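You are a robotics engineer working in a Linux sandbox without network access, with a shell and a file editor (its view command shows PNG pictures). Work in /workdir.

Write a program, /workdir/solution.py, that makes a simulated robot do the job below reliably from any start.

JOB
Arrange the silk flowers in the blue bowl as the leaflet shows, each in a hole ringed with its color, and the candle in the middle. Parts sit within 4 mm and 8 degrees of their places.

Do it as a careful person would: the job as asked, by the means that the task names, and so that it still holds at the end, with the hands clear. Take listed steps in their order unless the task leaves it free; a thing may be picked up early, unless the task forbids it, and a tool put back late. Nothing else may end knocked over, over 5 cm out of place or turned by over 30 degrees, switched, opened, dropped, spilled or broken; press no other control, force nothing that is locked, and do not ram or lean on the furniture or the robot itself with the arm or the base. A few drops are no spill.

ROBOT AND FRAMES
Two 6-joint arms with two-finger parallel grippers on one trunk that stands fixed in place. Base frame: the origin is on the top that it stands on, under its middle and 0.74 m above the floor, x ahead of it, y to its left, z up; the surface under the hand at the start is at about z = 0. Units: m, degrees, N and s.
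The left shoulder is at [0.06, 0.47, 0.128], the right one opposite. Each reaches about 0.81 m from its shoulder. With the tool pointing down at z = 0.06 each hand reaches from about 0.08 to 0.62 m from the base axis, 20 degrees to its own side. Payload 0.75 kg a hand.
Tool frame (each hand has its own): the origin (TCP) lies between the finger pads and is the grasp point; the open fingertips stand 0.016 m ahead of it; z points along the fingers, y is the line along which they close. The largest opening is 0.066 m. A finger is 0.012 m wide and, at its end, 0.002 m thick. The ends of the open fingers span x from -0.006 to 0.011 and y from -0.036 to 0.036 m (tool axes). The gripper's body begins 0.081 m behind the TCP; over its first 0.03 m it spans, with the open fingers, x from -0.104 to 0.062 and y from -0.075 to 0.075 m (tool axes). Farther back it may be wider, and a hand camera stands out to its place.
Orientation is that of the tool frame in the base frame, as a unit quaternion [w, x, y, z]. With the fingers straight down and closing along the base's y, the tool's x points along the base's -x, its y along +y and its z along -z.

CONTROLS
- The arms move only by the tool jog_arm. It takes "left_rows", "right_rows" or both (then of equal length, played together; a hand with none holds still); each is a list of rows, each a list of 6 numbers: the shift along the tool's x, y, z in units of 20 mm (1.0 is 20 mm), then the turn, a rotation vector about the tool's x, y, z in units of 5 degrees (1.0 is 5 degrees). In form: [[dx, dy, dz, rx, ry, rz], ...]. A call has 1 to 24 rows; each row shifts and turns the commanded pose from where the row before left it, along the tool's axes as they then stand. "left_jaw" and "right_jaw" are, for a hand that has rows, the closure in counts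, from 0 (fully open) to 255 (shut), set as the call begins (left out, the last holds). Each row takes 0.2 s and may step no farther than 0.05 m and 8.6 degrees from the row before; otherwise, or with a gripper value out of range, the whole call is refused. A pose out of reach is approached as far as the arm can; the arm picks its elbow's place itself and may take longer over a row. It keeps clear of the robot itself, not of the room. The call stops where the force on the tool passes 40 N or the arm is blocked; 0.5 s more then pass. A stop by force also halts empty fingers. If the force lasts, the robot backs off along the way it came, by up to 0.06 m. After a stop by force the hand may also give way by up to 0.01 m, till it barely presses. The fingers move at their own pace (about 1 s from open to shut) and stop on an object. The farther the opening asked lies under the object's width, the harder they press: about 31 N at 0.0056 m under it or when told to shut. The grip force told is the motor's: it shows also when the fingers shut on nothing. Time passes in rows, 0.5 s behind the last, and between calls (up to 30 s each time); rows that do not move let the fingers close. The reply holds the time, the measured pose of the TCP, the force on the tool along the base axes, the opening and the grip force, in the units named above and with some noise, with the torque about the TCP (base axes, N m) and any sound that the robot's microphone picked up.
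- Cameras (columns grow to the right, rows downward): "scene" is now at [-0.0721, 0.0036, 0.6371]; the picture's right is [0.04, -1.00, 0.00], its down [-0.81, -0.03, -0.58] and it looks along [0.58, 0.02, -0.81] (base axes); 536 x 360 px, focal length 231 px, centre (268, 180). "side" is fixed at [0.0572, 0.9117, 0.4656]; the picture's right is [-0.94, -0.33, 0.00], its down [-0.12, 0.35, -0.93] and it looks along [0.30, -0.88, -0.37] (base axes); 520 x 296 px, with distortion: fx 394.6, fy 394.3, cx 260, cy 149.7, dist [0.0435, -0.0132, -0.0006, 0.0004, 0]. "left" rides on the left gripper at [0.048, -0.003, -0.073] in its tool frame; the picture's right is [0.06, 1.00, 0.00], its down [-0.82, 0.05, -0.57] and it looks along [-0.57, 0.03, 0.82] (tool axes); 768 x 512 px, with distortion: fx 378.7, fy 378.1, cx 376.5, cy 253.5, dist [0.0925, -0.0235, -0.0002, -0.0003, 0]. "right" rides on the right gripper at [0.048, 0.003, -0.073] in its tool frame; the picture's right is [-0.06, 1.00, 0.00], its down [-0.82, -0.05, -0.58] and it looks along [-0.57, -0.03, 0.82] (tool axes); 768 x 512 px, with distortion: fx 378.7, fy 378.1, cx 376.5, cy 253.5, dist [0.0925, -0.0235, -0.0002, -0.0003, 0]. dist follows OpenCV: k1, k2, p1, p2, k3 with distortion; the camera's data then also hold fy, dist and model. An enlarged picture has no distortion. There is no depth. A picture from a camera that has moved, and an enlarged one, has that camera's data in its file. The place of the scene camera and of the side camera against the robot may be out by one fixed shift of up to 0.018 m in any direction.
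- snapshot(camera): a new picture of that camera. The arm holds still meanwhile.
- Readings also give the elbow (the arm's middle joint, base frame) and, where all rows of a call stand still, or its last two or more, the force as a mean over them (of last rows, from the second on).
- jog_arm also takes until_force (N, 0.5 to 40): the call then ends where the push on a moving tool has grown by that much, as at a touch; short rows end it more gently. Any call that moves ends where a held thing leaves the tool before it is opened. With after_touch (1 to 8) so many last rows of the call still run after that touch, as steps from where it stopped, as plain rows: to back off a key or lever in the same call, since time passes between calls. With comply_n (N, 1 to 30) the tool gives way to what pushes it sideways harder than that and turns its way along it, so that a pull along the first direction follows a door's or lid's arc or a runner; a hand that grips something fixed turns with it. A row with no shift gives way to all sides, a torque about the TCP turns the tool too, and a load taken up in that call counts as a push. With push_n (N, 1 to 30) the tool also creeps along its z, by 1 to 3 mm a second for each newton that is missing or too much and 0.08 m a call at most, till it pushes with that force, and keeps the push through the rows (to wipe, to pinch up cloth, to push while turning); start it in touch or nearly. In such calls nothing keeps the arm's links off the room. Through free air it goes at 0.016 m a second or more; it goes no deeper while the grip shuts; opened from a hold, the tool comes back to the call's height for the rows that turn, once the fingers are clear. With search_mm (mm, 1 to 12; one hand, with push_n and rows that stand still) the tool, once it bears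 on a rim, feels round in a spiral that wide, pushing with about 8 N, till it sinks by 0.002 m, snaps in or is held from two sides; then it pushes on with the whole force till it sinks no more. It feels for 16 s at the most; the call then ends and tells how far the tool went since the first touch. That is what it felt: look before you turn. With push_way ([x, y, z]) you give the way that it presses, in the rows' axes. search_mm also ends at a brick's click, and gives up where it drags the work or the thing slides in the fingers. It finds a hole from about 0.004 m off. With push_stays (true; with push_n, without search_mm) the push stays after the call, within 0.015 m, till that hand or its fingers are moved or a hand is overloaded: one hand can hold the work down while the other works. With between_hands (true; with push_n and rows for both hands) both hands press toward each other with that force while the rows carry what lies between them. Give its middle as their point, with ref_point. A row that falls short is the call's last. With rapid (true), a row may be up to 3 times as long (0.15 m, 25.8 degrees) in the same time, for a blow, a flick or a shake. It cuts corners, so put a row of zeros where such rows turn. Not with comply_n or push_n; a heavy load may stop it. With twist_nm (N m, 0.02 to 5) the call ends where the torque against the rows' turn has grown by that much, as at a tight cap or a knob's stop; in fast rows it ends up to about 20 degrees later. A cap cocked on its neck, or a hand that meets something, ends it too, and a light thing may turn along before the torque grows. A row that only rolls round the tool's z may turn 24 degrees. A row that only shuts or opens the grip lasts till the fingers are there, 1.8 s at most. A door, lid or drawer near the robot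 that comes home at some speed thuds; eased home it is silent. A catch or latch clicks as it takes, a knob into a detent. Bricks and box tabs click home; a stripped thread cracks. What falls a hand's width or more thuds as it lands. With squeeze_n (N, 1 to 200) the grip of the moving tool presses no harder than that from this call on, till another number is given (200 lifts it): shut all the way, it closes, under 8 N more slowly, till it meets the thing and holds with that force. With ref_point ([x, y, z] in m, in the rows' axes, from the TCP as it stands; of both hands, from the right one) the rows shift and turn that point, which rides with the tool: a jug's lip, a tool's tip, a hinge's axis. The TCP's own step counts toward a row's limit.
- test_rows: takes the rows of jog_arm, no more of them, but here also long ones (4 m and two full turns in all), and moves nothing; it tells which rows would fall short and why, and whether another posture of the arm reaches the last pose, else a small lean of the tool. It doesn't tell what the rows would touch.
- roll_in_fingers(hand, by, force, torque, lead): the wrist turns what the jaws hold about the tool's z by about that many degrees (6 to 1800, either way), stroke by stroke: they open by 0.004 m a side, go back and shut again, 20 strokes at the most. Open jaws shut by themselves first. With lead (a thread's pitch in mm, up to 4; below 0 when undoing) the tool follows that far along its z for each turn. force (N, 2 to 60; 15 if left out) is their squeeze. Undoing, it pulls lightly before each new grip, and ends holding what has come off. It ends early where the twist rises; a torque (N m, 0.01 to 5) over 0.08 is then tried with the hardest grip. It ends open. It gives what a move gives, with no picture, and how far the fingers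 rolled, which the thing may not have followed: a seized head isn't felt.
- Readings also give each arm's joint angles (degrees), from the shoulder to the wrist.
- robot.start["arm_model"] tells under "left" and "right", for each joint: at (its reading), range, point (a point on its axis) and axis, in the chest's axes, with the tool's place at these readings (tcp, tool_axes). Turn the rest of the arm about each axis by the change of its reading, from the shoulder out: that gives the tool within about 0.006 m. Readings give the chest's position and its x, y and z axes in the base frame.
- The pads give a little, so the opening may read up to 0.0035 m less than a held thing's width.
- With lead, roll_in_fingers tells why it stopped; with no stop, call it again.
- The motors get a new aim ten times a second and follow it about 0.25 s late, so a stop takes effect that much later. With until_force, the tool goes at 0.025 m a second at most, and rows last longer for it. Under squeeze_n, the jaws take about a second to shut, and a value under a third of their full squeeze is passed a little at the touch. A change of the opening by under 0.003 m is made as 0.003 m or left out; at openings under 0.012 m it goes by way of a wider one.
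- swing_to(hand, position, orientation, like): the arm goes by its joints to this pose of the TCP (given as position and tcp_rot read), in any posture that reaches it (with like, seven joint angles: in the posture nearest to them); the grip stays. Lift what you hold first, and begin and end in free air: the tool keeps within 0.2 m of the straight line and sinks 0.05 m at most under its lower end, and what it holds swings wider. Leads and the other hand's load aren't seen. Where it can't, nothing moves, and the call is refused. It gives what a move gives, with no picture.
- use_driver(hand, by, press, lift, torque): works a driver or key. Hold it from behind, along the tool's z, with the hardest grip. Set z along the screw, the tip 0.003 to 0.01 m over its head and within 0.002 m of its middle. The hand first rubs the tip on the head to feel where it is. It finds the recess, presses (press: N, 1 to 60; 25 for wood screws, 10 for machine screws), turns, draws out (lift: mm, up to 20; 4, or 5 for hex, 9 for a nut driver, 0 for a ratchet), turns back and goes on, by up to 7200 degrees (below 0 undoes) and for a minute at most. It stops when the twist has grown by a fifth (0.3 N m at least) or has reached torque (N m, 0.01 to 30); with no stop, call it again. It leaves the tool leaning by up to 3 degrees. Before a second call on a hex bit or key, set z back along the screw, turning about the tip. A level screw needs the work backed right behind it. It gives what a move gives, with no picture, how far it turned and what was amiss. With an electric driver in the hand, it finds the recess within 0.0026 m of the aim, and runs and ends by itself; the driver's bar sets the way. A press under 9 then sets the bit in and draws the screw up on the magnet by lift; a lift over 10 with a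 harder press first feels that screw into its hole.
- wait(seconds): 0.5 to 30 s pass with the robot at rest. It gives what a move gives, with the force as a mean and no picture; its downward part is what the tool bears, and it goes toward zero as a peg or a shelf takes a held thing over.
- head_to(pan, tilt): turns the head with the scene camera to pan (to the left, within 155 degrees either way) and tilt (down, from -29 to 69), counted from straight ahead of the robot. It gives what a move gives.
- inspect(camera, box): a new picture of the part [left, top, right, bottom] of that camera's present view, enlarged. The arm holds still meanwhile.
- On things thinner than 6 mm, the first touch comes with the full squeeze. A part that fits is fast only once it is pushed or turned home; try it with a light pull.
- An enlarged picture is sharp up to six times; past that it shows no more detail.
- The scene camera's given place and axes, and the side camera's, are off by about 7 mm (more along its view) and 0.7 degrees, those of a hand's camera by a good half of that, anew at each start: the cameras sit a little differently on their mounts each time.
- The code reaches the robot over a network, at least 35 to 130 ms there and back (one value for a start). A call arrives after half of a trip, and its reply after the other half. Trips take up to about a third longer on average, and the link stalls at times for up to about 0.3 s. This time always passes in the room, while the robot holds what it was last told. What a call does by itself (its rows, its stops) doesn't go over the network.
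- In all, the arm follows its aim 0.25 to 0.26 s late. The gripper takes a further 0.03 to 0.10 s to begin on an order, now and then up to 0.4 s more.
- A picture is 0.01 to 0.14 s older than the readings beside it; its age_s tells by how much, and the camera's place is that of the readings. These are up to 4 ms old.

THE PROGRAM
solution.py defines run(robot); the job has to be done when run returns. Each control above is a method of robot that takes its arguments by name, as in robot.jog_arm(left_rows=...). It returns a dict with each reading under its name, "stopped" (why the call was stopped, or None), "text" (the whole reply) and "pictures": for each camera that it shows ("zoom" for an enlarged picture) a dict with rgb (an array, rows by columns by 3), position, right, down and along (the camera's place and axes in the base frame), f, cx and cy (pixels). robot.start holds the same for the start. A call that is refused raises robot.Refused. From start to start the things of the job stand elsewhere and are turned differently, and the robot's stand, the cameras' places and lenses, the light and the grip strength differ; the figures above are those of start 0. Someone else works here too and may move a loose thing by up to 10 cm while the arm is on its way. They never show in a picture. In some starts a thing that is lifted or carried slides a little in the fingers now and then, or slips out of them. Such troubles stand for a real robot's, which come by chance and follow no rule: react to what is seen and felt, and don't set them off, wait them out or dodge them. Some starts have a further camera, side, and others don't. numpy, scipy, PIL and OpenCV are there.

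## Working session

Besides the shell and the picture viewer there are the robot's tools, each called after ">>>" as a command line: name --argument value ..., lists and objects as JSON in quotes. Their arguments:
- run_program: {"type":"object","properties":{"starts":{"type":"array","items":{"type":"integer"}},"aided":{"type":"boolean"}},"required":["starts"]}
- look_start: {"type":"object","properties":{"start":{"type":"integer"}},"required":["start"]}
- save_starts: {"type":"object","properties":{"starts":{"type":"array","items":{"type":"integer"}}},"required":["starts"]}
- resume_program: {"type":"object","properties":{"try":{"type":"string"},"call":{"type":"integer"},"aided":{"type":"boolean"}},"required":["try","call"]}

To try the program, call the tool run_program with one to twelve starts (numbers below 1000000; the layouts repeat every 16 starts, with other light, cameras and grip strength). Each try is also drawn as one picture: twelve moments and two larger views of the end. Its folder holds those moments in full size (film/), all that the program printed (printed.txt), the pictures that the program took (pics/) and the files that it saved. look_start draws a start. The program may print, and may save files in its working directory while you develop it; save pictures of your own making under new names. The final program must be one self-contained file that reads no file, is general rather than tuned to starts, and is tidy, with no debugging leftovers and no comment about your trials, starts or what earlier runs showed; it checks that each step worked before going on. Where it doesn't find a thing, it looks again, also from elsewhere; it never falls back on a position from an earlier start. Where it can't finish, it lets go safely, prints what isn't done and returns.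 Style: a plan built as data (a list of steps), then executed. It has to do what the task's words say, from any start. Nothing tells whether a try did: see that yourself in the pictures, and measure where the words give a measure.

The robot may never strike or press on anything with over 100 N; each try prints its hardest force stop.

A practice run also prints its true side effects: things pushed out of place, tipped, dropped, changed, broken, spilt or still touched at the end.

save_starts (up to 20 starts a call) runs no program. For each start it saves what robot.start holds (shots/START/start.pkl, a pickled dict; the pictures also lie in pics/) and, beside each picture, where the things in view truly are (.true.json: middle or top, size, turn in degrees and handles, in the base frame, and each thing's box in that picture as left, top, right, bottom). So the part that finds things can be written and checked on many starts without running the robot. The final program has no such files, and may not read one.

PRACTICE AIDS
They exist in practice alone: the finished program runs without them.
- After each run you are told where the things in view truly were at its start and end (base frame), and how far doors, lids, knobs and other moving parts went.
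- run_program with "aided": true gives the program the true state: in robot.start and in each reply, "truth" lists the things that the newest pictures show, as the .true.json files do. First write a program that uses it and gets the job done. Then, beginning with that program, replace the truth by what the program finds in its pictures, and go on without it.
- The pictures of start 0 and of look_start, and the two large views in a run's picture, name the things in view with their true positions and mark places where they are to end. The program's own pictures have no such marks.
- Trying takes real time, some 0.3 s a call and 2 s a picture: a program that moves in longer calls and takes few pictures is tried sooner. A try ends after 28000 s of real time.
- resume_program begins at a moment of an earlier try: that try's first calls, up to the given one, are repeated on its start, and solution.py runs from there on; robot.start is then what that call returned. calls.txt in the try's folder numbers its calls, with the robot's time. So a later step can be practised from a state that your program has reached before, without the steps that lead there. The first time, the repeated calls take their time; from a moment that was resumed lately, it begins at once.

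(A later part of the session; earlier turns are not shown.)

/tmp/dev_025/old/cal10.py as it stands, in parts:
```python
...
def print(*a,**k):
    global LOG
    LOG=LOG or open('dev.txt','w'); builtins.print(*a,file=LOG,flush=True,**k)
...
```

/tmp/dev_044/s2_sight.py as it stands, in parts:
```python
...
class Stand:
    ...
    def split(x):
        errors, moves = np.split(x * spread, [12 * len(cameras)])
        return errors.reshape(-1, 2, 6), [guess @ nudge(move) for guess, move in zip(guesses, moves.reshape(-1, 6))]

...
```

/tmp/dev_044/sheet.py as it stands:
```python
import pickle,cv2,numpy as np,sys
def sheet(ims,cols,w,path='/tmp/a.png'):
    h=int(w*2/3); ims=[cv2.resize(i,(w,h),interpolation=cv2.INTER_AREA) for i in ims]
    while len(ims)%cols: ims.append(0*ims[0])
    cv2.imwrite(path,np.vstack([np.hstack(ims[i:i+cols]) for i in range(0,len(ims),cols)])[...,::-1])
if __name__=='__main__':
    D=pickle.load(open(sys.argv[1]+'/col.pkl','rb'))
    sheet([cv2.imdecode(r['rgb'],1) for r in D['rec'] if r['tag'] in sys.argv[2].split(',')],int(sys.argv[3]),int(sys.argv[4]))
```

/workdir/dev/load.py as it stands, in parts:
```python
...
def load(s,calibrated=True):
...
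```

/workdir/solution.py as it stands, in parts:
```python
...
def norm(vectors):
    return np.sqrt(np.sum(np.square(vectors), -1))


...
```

View /workdir/runs/056_start184/film.png

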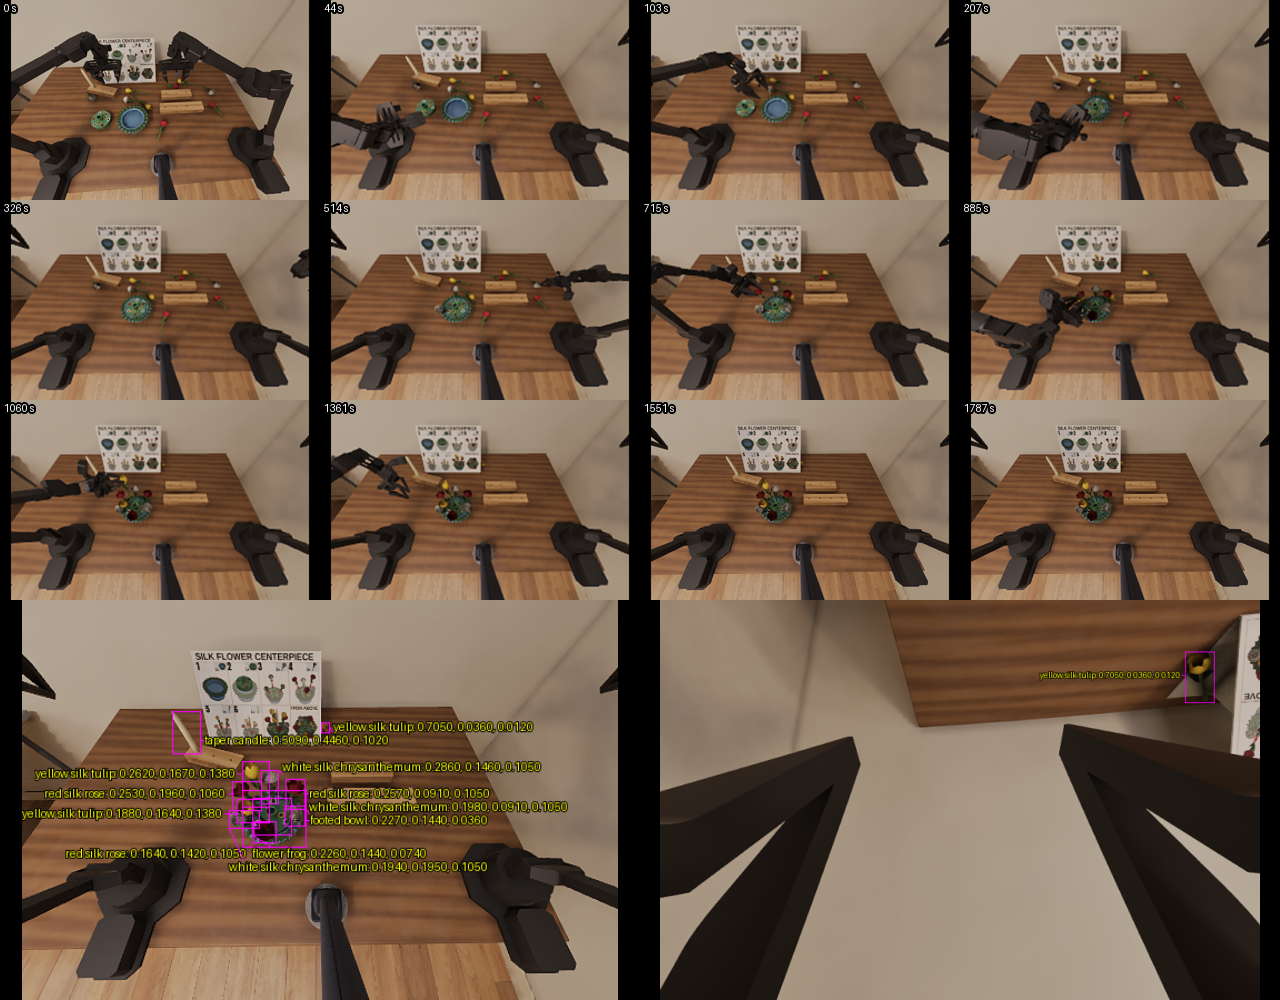

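```bash
cd /workdir; ls runs/056_start184/film; ls runs/056_start184/pics | wc -l; ls runs/056_start184/pics | tail -150 | grep png | tr '\n' ' '; cat dev/pics.py; grep -n -v -E "^[0-9]+ [0-9.]+ s (jog_arm|snapshot|inspect)$" runs/056_start184/calls.txt | tail -40
```

```text
00_0s.png
01_44s.png
02_103s.png
03_207s.png
04_326s.png
05_514s.png
06_715s.png
07_885s.png
08_1060s.png
09_1361s.png
10_1551s.png
11_1787s.png
740
849_right.png 851_right.png 853_right.png 855_right.png 858_scene.png 859_zoom.png 860_zoom.png 862_left.png 864_left.png 867_zoom.png 868_zoom.png 869_zoom.png 870_zoom.png 871_zoom.png 872_zoom.png 874_left.png 876_left.png 878_left.png 880_left.png 883_right.png 885_right.png 887_right.png 889_right.png 893_left.png 895_left.png 898_left.png 900_left.png 904_right.png 906_right.png 908_right.png 910_right.png 913_scene.png 914_zoom.png 915_zoom.png 917_left.png 919_left.png 921_zoom.png 922_zoom.png 923_zoom.png 924_zoom.png 925_zoom.png 926_zoom.png 928_left.png 930_left.png 932_left.png 934_left.png 937_right.png 939_right.png 941_right.png 944_right.png 947_scene.png 948_zoom.png 949_zoom.png 951_left.png 953_left.png 955_zoom.png 956_zoom.png 957_zoom.png 958_zoom.png 959_zoom.png 960_zoom.png 962_left.png 964_left.png 966_left.png 969_left.png 972_right.png 975_right.png 977_right.png 979_right.png 982_left.png 985_left.png 989_left.png 992_left.png 996_right.png 998_right.png import sys,glob,cv2,numpy as np
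from sheet import sheet
def by_call(r):
    calls=[int(l.split()[0]) for l in open(f'/workdir/runs/{r}/calls.txt') if l.split()[-1] in('snapshot','inspect')]
    fs=sorted((f for f in glob.glob(f'/workdir/runs/{r}/pics/*.png') if not f.split('/')[-1].startswith('000')),key=lambda p:int(p.split('/')[-1].split('_')[0]))
    if len(calls)!=len(fs): print('mismatch',len(calls),len(fs))
    return dict(zip(calls,fs))
if __name__=='__main__':
    # pics.py cols width run:call,call run:call   (the last picture up to that call)
    ims=[]
    for a in sys.argv[3:]:
        r,ns=a.split(':'); m=by_call(r)
        for n in ns.split(','):
            c=max(k for k in m if k<=int(n)); f=m[c]
            im=cv2.imread(f)[...,::-1].copy(); cv2.putText(im,f"{r[-7:]} c{c} {f.split('/')[-1][:-4]}",(5,25),0,0.7,(0,255,255),2); ims.append(im)
    sheet(ims,int(sys.argv[1]),int(sys.argv[2]))
2:2 2.7 s swing_to
5:5 7.9 s swing_to
7:7 12.5 s head_to
47:47 89.7 s head_to
74:74 132.6 s head_to
143:143 267.2 s head_to
455:455 835.6 s swing_to
516:516 953.9 s head_to
590:590 1088.3 s head_to
623:623 1136.5 s head_to
677:677 1235.3 s head_to
711:711 1291.4 s head_to
767:767 1392.2 s head_to
802:802 1451.9 s head_to
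856:856 1551.2 s head_to
890:890 1609.3 s head_to
947:947 1731.2 s head_to
```

```bash
cd /workdir/dev; sed -n 485,530p ../runs/056_start184/calls.txt | tr '\n' ';'; python pics.py 3 520 056_start184:492,497,503,512,517,530
```

```text
485 891.5 s jog_arm;486 892.7 s jog_arm;487 893.9 s jog_arm;488 895.1 s jog_arm;489 896.3 s jog_arm;490 898.9 s jog_arm;491 900.9 s jog_arm;492 901.0 s snapshot;493 903.6 s jog_arm;494 908.9 s jog_arm;495 913.9 s jog_arm;496 914.0 s snapshot;497 916.6 s jog_arm;498 916.7 s snapshot;499 919.5 s jog_arm;500 923.1 s jog_arm;501 923.1 s snapshot;502 925.7 s jog_arm;503 927.1 s jog_arm;504 928.1 s jog_arm;505 929.7 s jog_arm;506 931.7 s jog_arm;507 933.1 s jog_arm;508 934.1 s jog_arm;509 936.3 s jog_arm;510 939.3 s jog_arm;511 942.2 s jog_arm;512 943.8 s jog_arm;513 945.8 s jog_arm;514 950.2 s jog_arm;515 952.8 s jog_arm;516 953.9 s head_to;517 954.0 s snapshot;518 954.1 s inspect;519 955.1 s inspect;520 957.6 s jog_arm;521 957.6 s snapshot;522 961.9 s jog_arm;523 962.0 s snapshot;524 967.1 s jog_arm;525 967.2 s inspect;526 967.3 s inspect;527 967.4 s inspect;528 967.5 s inspect;529 967.6 s inspect;530 967.6 s inspect;
```

View /tmp/a.png

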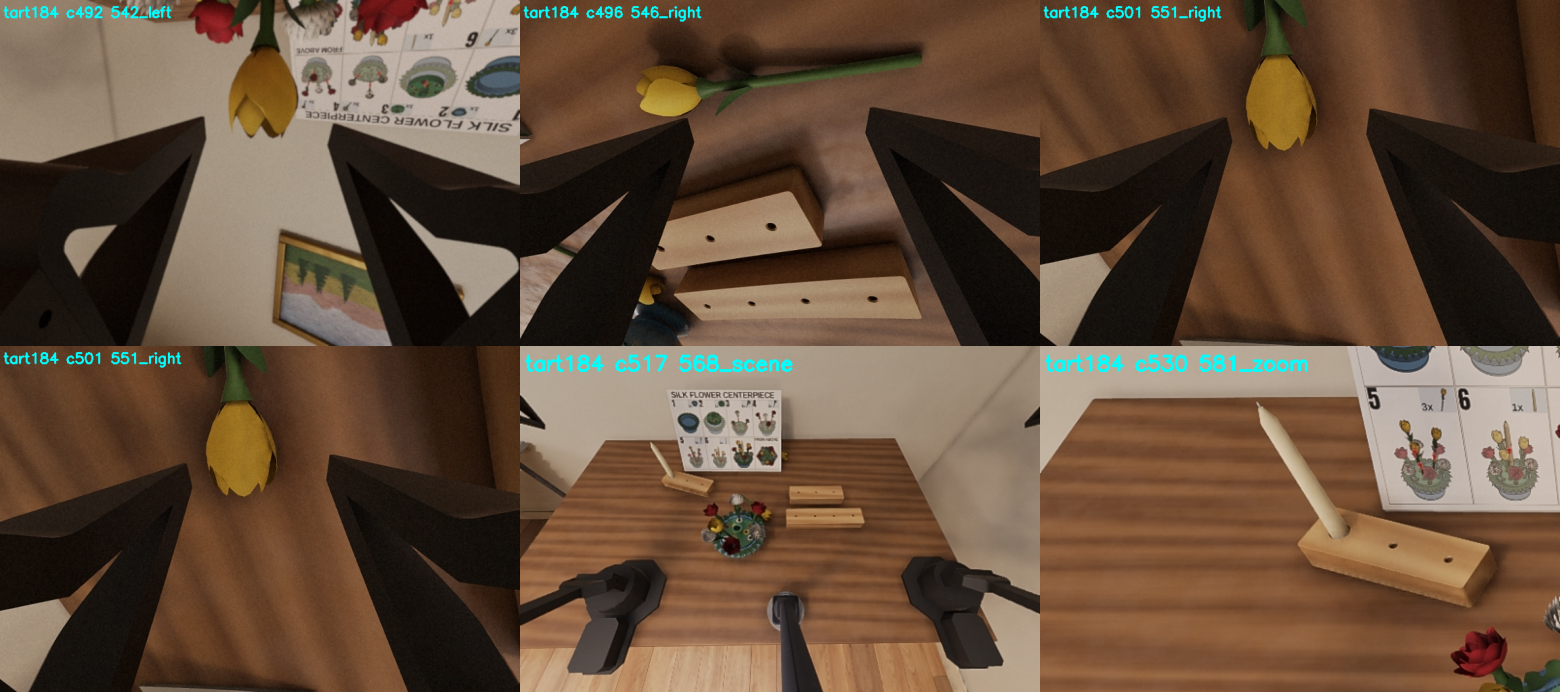

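```bash
cd /workdir/dev; cat > /tmp/chk.py <<'EOF'
import numpy as np
# start: bowl xy | frog x y z turn | 3 mums | 3 roses | 3 tulips | candle   (true end places in mm, from the run replies)
D = """
172 243 -75|242 -75 74 157|187 -52 105 251 -135 105 290 -39 105|195 -112 106 299 -97 106 237 -15 105|260 -37 138 200 -79 138 268 -110 138|243 -76 172
173 362 79|362 80 74 -15|420 64 105 320 37 105 347 138 105|404 122 106 303 96 105 379 22 106|403 92 138 331 108 138 351 39 138|363 80 172
174 367 103|368 103 74 106|326 60 105 426 89 105 352 161 105|311 118 106 385 46 106 410 145 106|357 62 138 336 132 138 409 116 138|368 103 172
175 238 202|240 202 74 120|300 201 105 209 149 105 210 254 105|269 254 106 180 200 106 270 148 105|238 159 138 276 224 138 202 222 138|240 201 172
177 237 162|238 162 74 135|222 103 105 296 177 105 195 204 105|179 145 105 253 219 106 282 118 105|268 193 138 249 121 138 196 173 138|237 162 172
178 387 -27|387 -28 74 -119|448 -27 105 355 23 105 358 -81 105|418 25 105 328 -30 106 419 -78 106|387 -71 138 351 -8 138 424 -7 138|388 -28 172
179 244 87|243 85 74 -16|302 69 105 200 43 105 229 144 105|259 28 106 286 127 106 184 103 105|215 117 138 232 43 138 285 95 138|244 85 172
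180 295 124|295 124 74 135|253 166 105 353 140 105 280 65 105|311 180 106 339 82 106 238 108 106|254 134 138 326 153 138 305 82 138|295 124 172
181 378 119|378 117 74 -116|352 63 105 438 123 105 344 167 105|410 68 106 405 172 106 319 112 106|381 75 138 411 143 138 339 135 138|377 117 172
182 238 50|238 50 74 75|180 35 105 281 8 105 253 109 105|298 67 105 223 -7 106 198 95 106|227 91 138 208 20 138 279 39 138|239 50 172
183 282 113|283 112 74 135|267 54 105 241 155 105 341 127 105|298 170 106 226 97 106 327 71 106|314 142 138 242 122 138 294 70 138|283 112 172
184 227 144|226 144 74 -118|198 91 105 194 195 105 286 146 105|164 142 105 253 196 106 257 91 105|188 164 138 705 36 12 262 167 138|509 446 102
185 375 53|376 52 74 -29|429 24 105 324 21 105 375 113 105|378 -7 106 324 80 106 427 83 106|355 15 138 352 88 138 419 54 138|375 52 172
186 423 72|423 73 74 121|393 20 105 391 124 105 483 74 105|455 22 106 453 124 106 363 73 106|424 30 138 459 96 138 385 94 138|422 72 172
187 402 70|403 69 74 135|359 111 105 388 10 105 461 85 105|418 126 106 446 25 105 346 52 106|432 100 138 414 27 138 361 79 138|403 69 172
224 421 144|422 144 74 -125|389 94 105 482 139 105 396 198 105|363 148 106 455 192 106 450 90 106|387 169 138 419 100 138 461 163 138|422 143 172
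"""
# (first bearing, mouth radius, lean, length): the middle of a part that is home, from the hole's geometry
K = [(0,44.5,24,119),(60,44.5,24,120),(30,25,12,179)]
for line in D.strip().split('\n'):
    p=[np.array(x.split(),float) for x in line.split('|')]
    s,bowl,frog=int(p[0][0]),p[0][1:],p[1]
    worst=0; tilt=0
    for (first,r,lean,L),pts in zip(K,p[2:5]):
        out=L/2-28; rad=r+out*np.sin(np.radians(lean)); z=77+out*np.cos(np.radians(lean))
        b=np.radians(frog[3]+first+120*np.arange(3))
        want=np.c_[frog[0]+rad*np.cos(b),frog[1]+rad*np.sin(b),np.full(3,z)]
        d=np.linalg.norm(pts.reshape(3,1,3)-want,axis=-1)
        worst=max(worst,d.min(1).max(),d.min(0).max()); tilt=max(tilt,np.degrees(np.arctan2(d.min(1).max(),L/2)))
    print(s,'frog off %.1f mm, worst flower %.1f mm (lean at most %.1f deg), candle %.1f mm'%(np.linalg.norm(frog[:2]-bowl),worst,tilt,np.linalg.norm(p[5]-[frog[0],frog[1],172])))
head=np.array([0.705,0.036,0.012])-0.068*np.array([np.cos(np.radians(124)),np.sin(np.radians(124)),0])
for y in (0.47,-0.47): print('tulip head',head.round(3),'from shoulder',y,round(np.linalg.norm(head-[0.06,y,0.128]),3),'middle',round(np.linalg.norm(np.array([0.705,0.036,0.012])-[0.06,y,0.128]),3))
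EOF
python /tmp/chk.py; md5sum ../solution.py /tmp/final_055.py ../runs/056_start224/solution.py
```

```text
172 frog off 1.0 mm, worst flower 5.9 mm (lean at most 3.9 deg), candle 1.4 mm
173 frog off 1.0 mm, worst flower 5.1 mm (lean at most 3.6 deg), candle 1.0 mm
174 frog off 1.0 mm, worst flower 5.6 mm (lean at most 3.6 deg), candle 0.0 mm
175 frog off 2.0 mm, worst flower 5.6 mm (lean at most 4.3 deg), candle 1.0 mm
177 frog off 1.0 mm, worst flower 5.7 mm (lean at most 4.6 deg), candle 1.0 mm
178 frog off 1.0 mm, worst flower 5.3 mm (lean at most 4.1 deg), candle 1.0 mm
179 frog off 2.2 mm, worst flower 5.8 mm (lean at most 4.3 deg), candle 1.0 mm
180 frog off 0.0 mm, worst flower 5.6 mm (lean at most 3.6 deg), candle 0.0 mm
181 frog off 2.0 mm, worst flower 5.3 mm (lean at most 3.6 deg), candle 1.0 mm
182 frog off 0.0 mm, worst flower 5.1 mm (lean at most 4.8 deg), candle 1.0 mm
183 frog off 1.4 mm, worst flower 5.7 mm (lean at most 3.6 deg), candle 0.0 mm
184 frog off 1.0 mm, worst flower 481.5 mm (lean at most 79.5 deg), candle 419.8 mm
185 frog off 1.4 mm, worst flower 5.9 mm (lean at most 3.7 deg), candle 1.0 mm
186 frog off 1.0 mm, worst flower 5.7 mm (lean at most 3.6 deg), candle 1.4 mm
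187 frog off 1.4 mm, worst flower 5.7 mm (lean at most 4.0 deg), candle 0.0 mm
224 frog off 1.0 mm, worst flower 6.4 mm (lean at most 4.1 deg), candle 1.0 mm
tulip head [ 0.743 -0.02   0.012] from shoulder 0.47 0.849 middle 0.786
tulip head [ 0.743 -0.02   0.012] from shoulder -0.47 0.826 middle 0.828
52f09bd0e2fdc5b14855edca3f0d613e  ../solution.py
52f09bd0e2fdc5b14855edca3f0d613e  /tmp/final_055.py
52f09bd0e2fdc5b14855edca3f0d613e  ../runs/056_start224/solution.py
```

View /workdir/runs/056_start224/film.png

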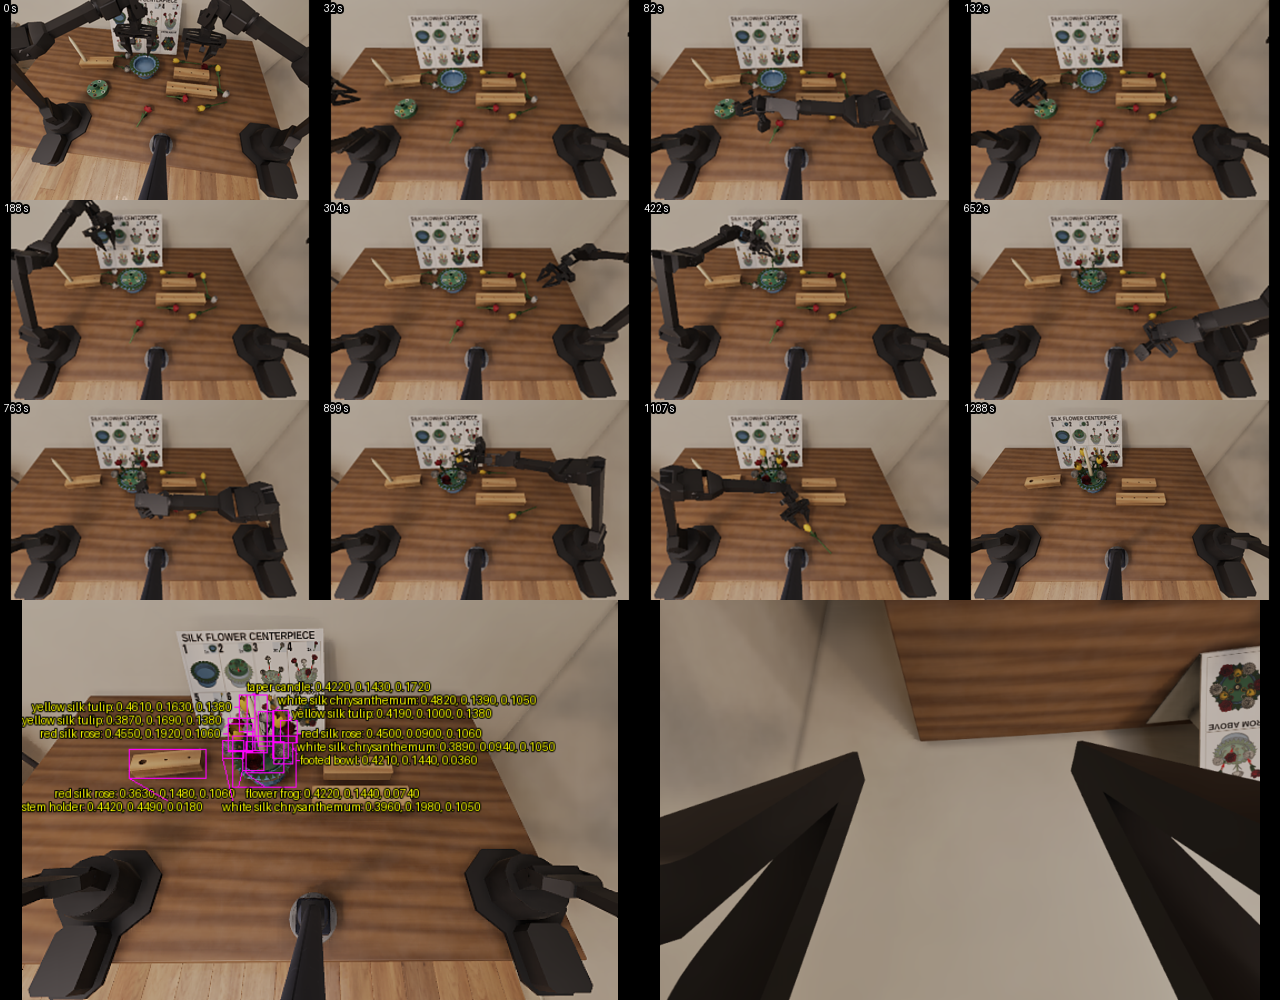

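```bash
cd /workdir/dev; cat >> /tmp/chk.py <<'EOF'
print()
for name,k in zip(('mum','rose','tulip'),range(3)):
    first,r,lean,L=K[k]; rows=[]
    for line in D.strip().split('\n'):
        p=[np.array(x.split(),float) for x in line.split('|')]
        frog=p[1]
        for pt in p[2+k].reshape(3,3):
            if pt[2]<50: continue
            v=pt[:2]-frog[:2]; a=np.degrees(np.arctan2(v[1],v[0]))-frog[3]-first; a=(a+60)%120-60
            rad=np.linalg.norm(v); dr,dz=rad*np.cos(np.radians(a))-r,pt[2]-77
            c,s=np.cos(np.radians(lean)),np.sin(np.radians(lean))
            rows.append((dr*c-dz*s, rad*np.sin(np.radians(a)), dr*s+dz*c-(L/2-28)))
    rows=np.array(rows); print(name,len(rows),'outward/sideways/along the hole: mean',rows.mean(0).round(1),'sd',rows.std(0).round(1),'min',rows.min(0).round(1),'max',rows.max(0).round(1))
EOF
python /tmp/chk.py | tail -3; cat s9_dev.py; ls ../start0/pics ../shots | head -30; python - <<'EOF'
import json,glob
f=sorted(glob.glob('/workdir/shots/*/pics/*scene*.true.json'))[0]
d=json.load(open(f)); print(f); print(json.dumps(d)[:2500])
EOF
```

```text
mum 48 outward/sideways/along the hole: mean [3.  0.2 0.5] sd [0.4 0.7 0.2] min [ 2.2 -1.   0.1] max [4.  1.8 1. ]
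rose 48 outward/sideways/along the hole: mean [2.4 0.3 0.6] sd [1.1 1.2 0.3] min [ 0.8 -3.5 -0.1] max [4.9 2.6 1.3]
tulip 47 outward/sideways/along the hole: mean [4.7 0.2 1.9] sd [0.5 1.1 0.1] min [ 3.1 -2.1  1.5] max [6.  3.1 2.1]


import pickle, time, builtins
np.set_printoptions(precision=4, suppress=True, linewidth=200)
LOG = open('dev.txt', 'w')
STATE = dict(calls=0, truth=[], t=0, pics=0, zooms=0)
def log(*a): builtins.print(f"[{STATE['calls']}|{STATE['calls'] + STATE['zooms']}|{STATE['t']:.0f}s]", *a, file=LOG, flush=True)
def watch(job):
    robot = job.robot
    class Spy:
        def __getattr__(self, name):
            f = getattr(robot, name)
            if name in ('start', 'Refused'): return f
            def g(**k):
                STATE['calls'] += 1
                STATE['zooms'] += name == 'inspect'
                r = f(**k)
                STATE['t'] = r.get('time_s', STATE['t'])
                if r.get('pictures'): STATE['pics'] += 1
                if r.get('truth') and r.get('pictures'): STATE['truth'] = r['truth']
                if r.get('stopped'): log('STOPPED', r['stopped'])
                for line in r['text'].split('\n'):
                    if 'out of reach' in line: log('SHORT', line[:200])
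                    if 'sound' in line or 'heard' in line: log('SOUND', line[:150])
                return r
            return g
    spy = Spy()
    for x in [job, job.head, *job.arms, *job.cameras.values()]: x.robot = spy
def true_of(stick):
    c = stick.at(stick.kind.length / 2)
    ts = [t for t in STATE['truth'] if stick.kind.name.split()[-1] in t['name']]
    if not ts: return None
    t = min(ts, key=lambda t: norm(t['centre'] - c))
    return t, (c - t['centre']) * 1000, np.degrees(np.arccos(stick.axis[2])) - t['tilt']
def log_sticks(job, tag, sticks):
    for s in sticks:
        t = true_of(s)
        log('  ', tag, s.kind.name.split()[-1][:5], 'mid', s.at(s.kind.length / 2).round(3), 'axis', s.axis.round(2), 'fit', s.fit.round(2), 'score', round(s.score), *(('ERR', t[1].round(1), 'dtilt', round(t[2], 1)) if t and tag != 'survey' else ()))
def log_seated(job, arm, hole):
    import resource
    log('   seated', hole.kind.name, hole.bearing, 'frog', job.table.frog[:3, 3])
def log_trouble(t):
    import traceback
    log('SETBACK', repr(t), '' if isinstance(t, Setback) else traceback.format_exc())

def plain(x):
    if isinstance(x, Kind): return ('#kind', KINDS.index(x))
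    if isinstance(x, Hole): return ('#hole', HOLES.index(x))
    if isinstance(x, View): return ('#view', x.camera.name, x.call, x.frame, x.given, x.camera.table_tone, plain(x.blockers))
    if isinstance(x, (Cylinder, Box, Stick, Table)): return ('#obj', type(x).__name__, {k: plain(v) for k, v in x.__dict__.items()})
    if isinstance(x, (list, set)): return [plain(v) for v in x]
    return x
def dump(job, tag, views, extra=None):
    with open('dumps.pkl', 'ab') as f: pickle.dump(dict(tag=tag, call=STATE['calls'], views=plain(views), table=plain(job.table), extra=plain(extra), truth=STATE['truth'], arms=[(a.offset, a.q) for a in job.arms], bases=[a.base for a in job.arms]), f)
def log_holders(before, after):
    for a, b in zip(before, after):
        if a is not b:
            ts = [t for t in STATE['truth'] if 'holder' in t['name']]
            log('   holder', b.middle[:2].round(3), 'moved', ((inverse(a.frame) @ b.frame)[:2, 3] * 1000).round(1), np.degrees((inverse(a.frame) @ b.frame)[1, 0]).round(1), *(['ERR', (min((b.middle - t['centre'] for t in ts), key=norm)[:2] * 1000).round(1)] if ts else []))
../shots:
0
1
10
1000
1001
1002
1003
1004
1005
1006
1007
1008
1009
1010
1011
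1012
1013
1014
1015
1016
1017
1018
1019
1020
1021
1022
1023
1024
1025
/workdir/shots/0/pics/000_scene.true.json
{"time_s": 0.0, "things": [{"name": "footed bowl", "centre": [0.421, 0.144, 0.036], "size": [0.166, 0.166, 0.071], "yaw": -83.0, "tilt": 0, "foot_top_z": [0.0, 0.071], "box": [199, 136, 255, 181]}, {"name": "flower frog", "centre": [0.254, 0.382, 0.027], "size": [0.111, 0.111, 0.054], "yaw": -116.0, "tilt": 0, "foot_top_z": [0.0, 0.054], "box": [123, 188, 165, 225]}, {"name": "white silk chrysanthemum", "centre": [0.331, -0.287, 0.016], "size": [0.049, 0.05, 0.119], "yaw": -130.0, "tilt": 78, "foot_top_z": [-0.021, 0.052], "box": [345, 183, 381, 205]}, {"name": "red silk rose", "centre": [0.256, -0.058, 0.013], "size": [0.049, 0.05, 0.12], "yaw": -177.0, "tilt": 79, "foot_top_z": [-0.033, 0.058], "box": [270, 203, 309, 219]}, {"name": "white silk chrysanthemum", "centre": [0.519, 0.317, 0.016], "size": [0.049, 0.05, 0.119], "yaw": -89.0, "tilt": 78, "foot_top_z": [-0.021, 0.052], "box": [172, 136, 202, 148]}, {"name": "red silk rose", "centre": [0.125, 0.104, 0.013], "size": [0.049, 0.05, 0.12], "yaw": -104.0, "tilt": 79, "foot_top_z": [-0.033, 0.058], "box": [217, 229, 246, 273]}, {"name": "white silk chrysanthemum", "centre": [0.424, 0.289, 0.016], "size": [0.049, 0.05, 0.119], "yaw": -112.0, "tilt": 78, "foot_top_z": [-0.021, 0.052], "box": [176, 158, 203, 172]}, {"name": "red silk rose", "centre": [0.504, -0.25, 0.013], "size": [0.049, 0.05, 0.12], "yaw": 39.0, "tilt": 79, "foot_top_z": [-0.033, 0.058], "box": [326, 147, 355, 158]}, {"name": "yellow silk tulip", "centre": [0.521, -0.104, 0.011], "size": [0.036, 0.034, 0.179], "yaw": -178.0, "tilt": 85, "foot_top_z": [-0.015, 0.038], "box": [276, 141, 325, 150]}, {"name": "yellow silk tulip", "centre": [0.418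, -0.296, 0.011], "size": [0.036, 0.034, 0.179], "yaw": 93.0, "tilt": 85, "foot_top_z": [-0.015, 0.038], "box": [350, 148, 364, 189]}, {"name": "yellow silk tulip", "centre": [0.234, -0.248, 0.011], "size": [0.036, 0.034, 0.179], "yaw": -156.0, "tilt": 85, "foot_top_z": [-0.015, 0.038], "box": [326, 211, 379, 234]}, {"name": "taper candle", "centre": [0.434, 0.517, 0.102], "size": [0.02, 0.02, 0.19], "yaw": -83.0, "tilt": 0, "foot_top_z": [0.007, 0.197], "box": [91, 116, 125, 158]}, {"name": "stem holder", "centre": [0.31, -0.13, 0.018], "size": [0.272, 0.064, 0.035], "yaw": -90.0, "tilt": 0, "foot_top_z": [0.0, 0.035], "box": [268, 182, 360, 208]}, {"name": "stem holder", "centre": [0.42, -0.13, 0.018], "size": [0.204, 0.064, 0.035], "yaw": -90.0, "tilt": 0, "foot_top_z": [0.0, 0.035], "box": [280,
```

View /workdir/start0/pics/000_scene.png

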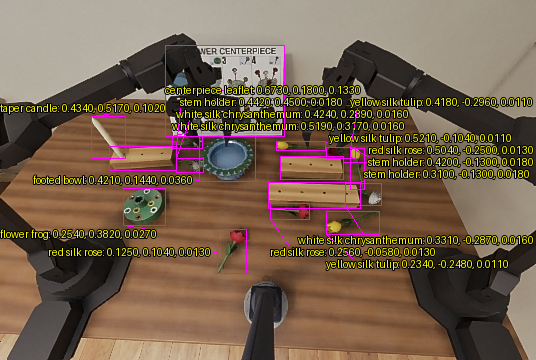

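```bash
cd /workdir; ls runs/*/dumps.pkl 2>/dev/null | wc -l; cat > /tmp/tilt.py <<'EOF'
import glob,pickle,json,numpy as np
seen={}
def take(tag,things):
    frog=[t for t in things if 'frog' in t['name']]
    if not frog or abs(frog[0]['centre'][2]-0.074)>0.002: return
    for t in things:
        if 'silk' in t['name'] or 'candle' in t['name']:
            c=np.array(t['centre'])-frog[0]['centre']
            if np.hypot(*c[:2])<0.07 and 0.025<c[2]<0.105 and t['tilt']<40:
                seen[tag,t['name'],tuple(np.round(c[:2]*50))]=(t['name'],np.hypot(*c[:2])*1000,t['centre'][2]*1000,t['tilt'],t['size'][2]*1000)
for f in glob.glob('runs/*/dumps.pkl'):
    with open(f,'rb') as h:
        while True:
            try: d=pickle.load(h)
            except Exception: break
            if d.get('truth'): take(f,d['truth'])
for f in glob.glob('runs/*/pics/*.true.json')+glob.glob('runs/*/film/*.true.json'):
    take(f.split('/')[1],json.load(open(f))['things'])
print(len(seen))
for name,(r,lean) in {'chrys':(44.5,24),'rose':(44.5,24),'tulip':(25,12),'candle':(0,0)}.items():
    a=np.array([v[1:] for v in seen.values() if name in v[0]])
    if not len(a): continue
    rad,z,tilt,L=a.T; t=np.radians(tilt)
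    fr,fz=rad-L/2*np.sin(t),z-L/2*np.cos(t)
    print(name,len(a),'middle r,z',np.median(rad).round(1),np.median(z),'tilt',np.percentile(tilt,[5,50,95]),'foot r,z',np.median(fr).round(1),np.median(fz).round(1),'at the mouth r',np.median(fr+(77-fz)*np.tan(t)).round(1),'model foot',round(r-28*np.sin(np.radians(lean)),1),round(77-28*np.cos(np.radians(lean)),1))
EOF
python /tmp/tilt.py; grep -l -i "tilt" runs/0[01]*/printed.txt runs/0[01]*/dev.txt 2>/dev/null | head
```

```text
99
330
chrys 104 middle r,z 60.3 105.0 tilt [26. 27. 27.] foot r,z 33.4 52.0 at the mouth r 46.1 model foot 33.1 51.4
rose 98 middle r,z 59.9 106.0 tilt [26. 27. 27.] foot r,z 32.7 52.5 at the mouth r 45.2 model foot 33.1 51.4
tulip 97 middle r,z 42.7 138.0 tilt [15. 15. 15.] foot r,z 19.6 51.5 at the mouth r 26.4 model foot 19.2 49.6
candle 31 middle r,z 1.0 172.0 tilt [0. 0. 0.] foot r,z 1.0 77.0 at the mouth r 1.0 model foot 0.0 49.0
runs/003_start12/printed.txt
runs/004_start0/printed.txt
runs/018_start37/printed.txt
runs/014_start1/dev.txt
runs/014_start10/dev.txt
runs/017_start34/dev.txt
runs/017_start37/dev.txt
runs/017_start44/dev.txt
runs/017_start45/dev.txt
runs/017_start46/dev.txt
```

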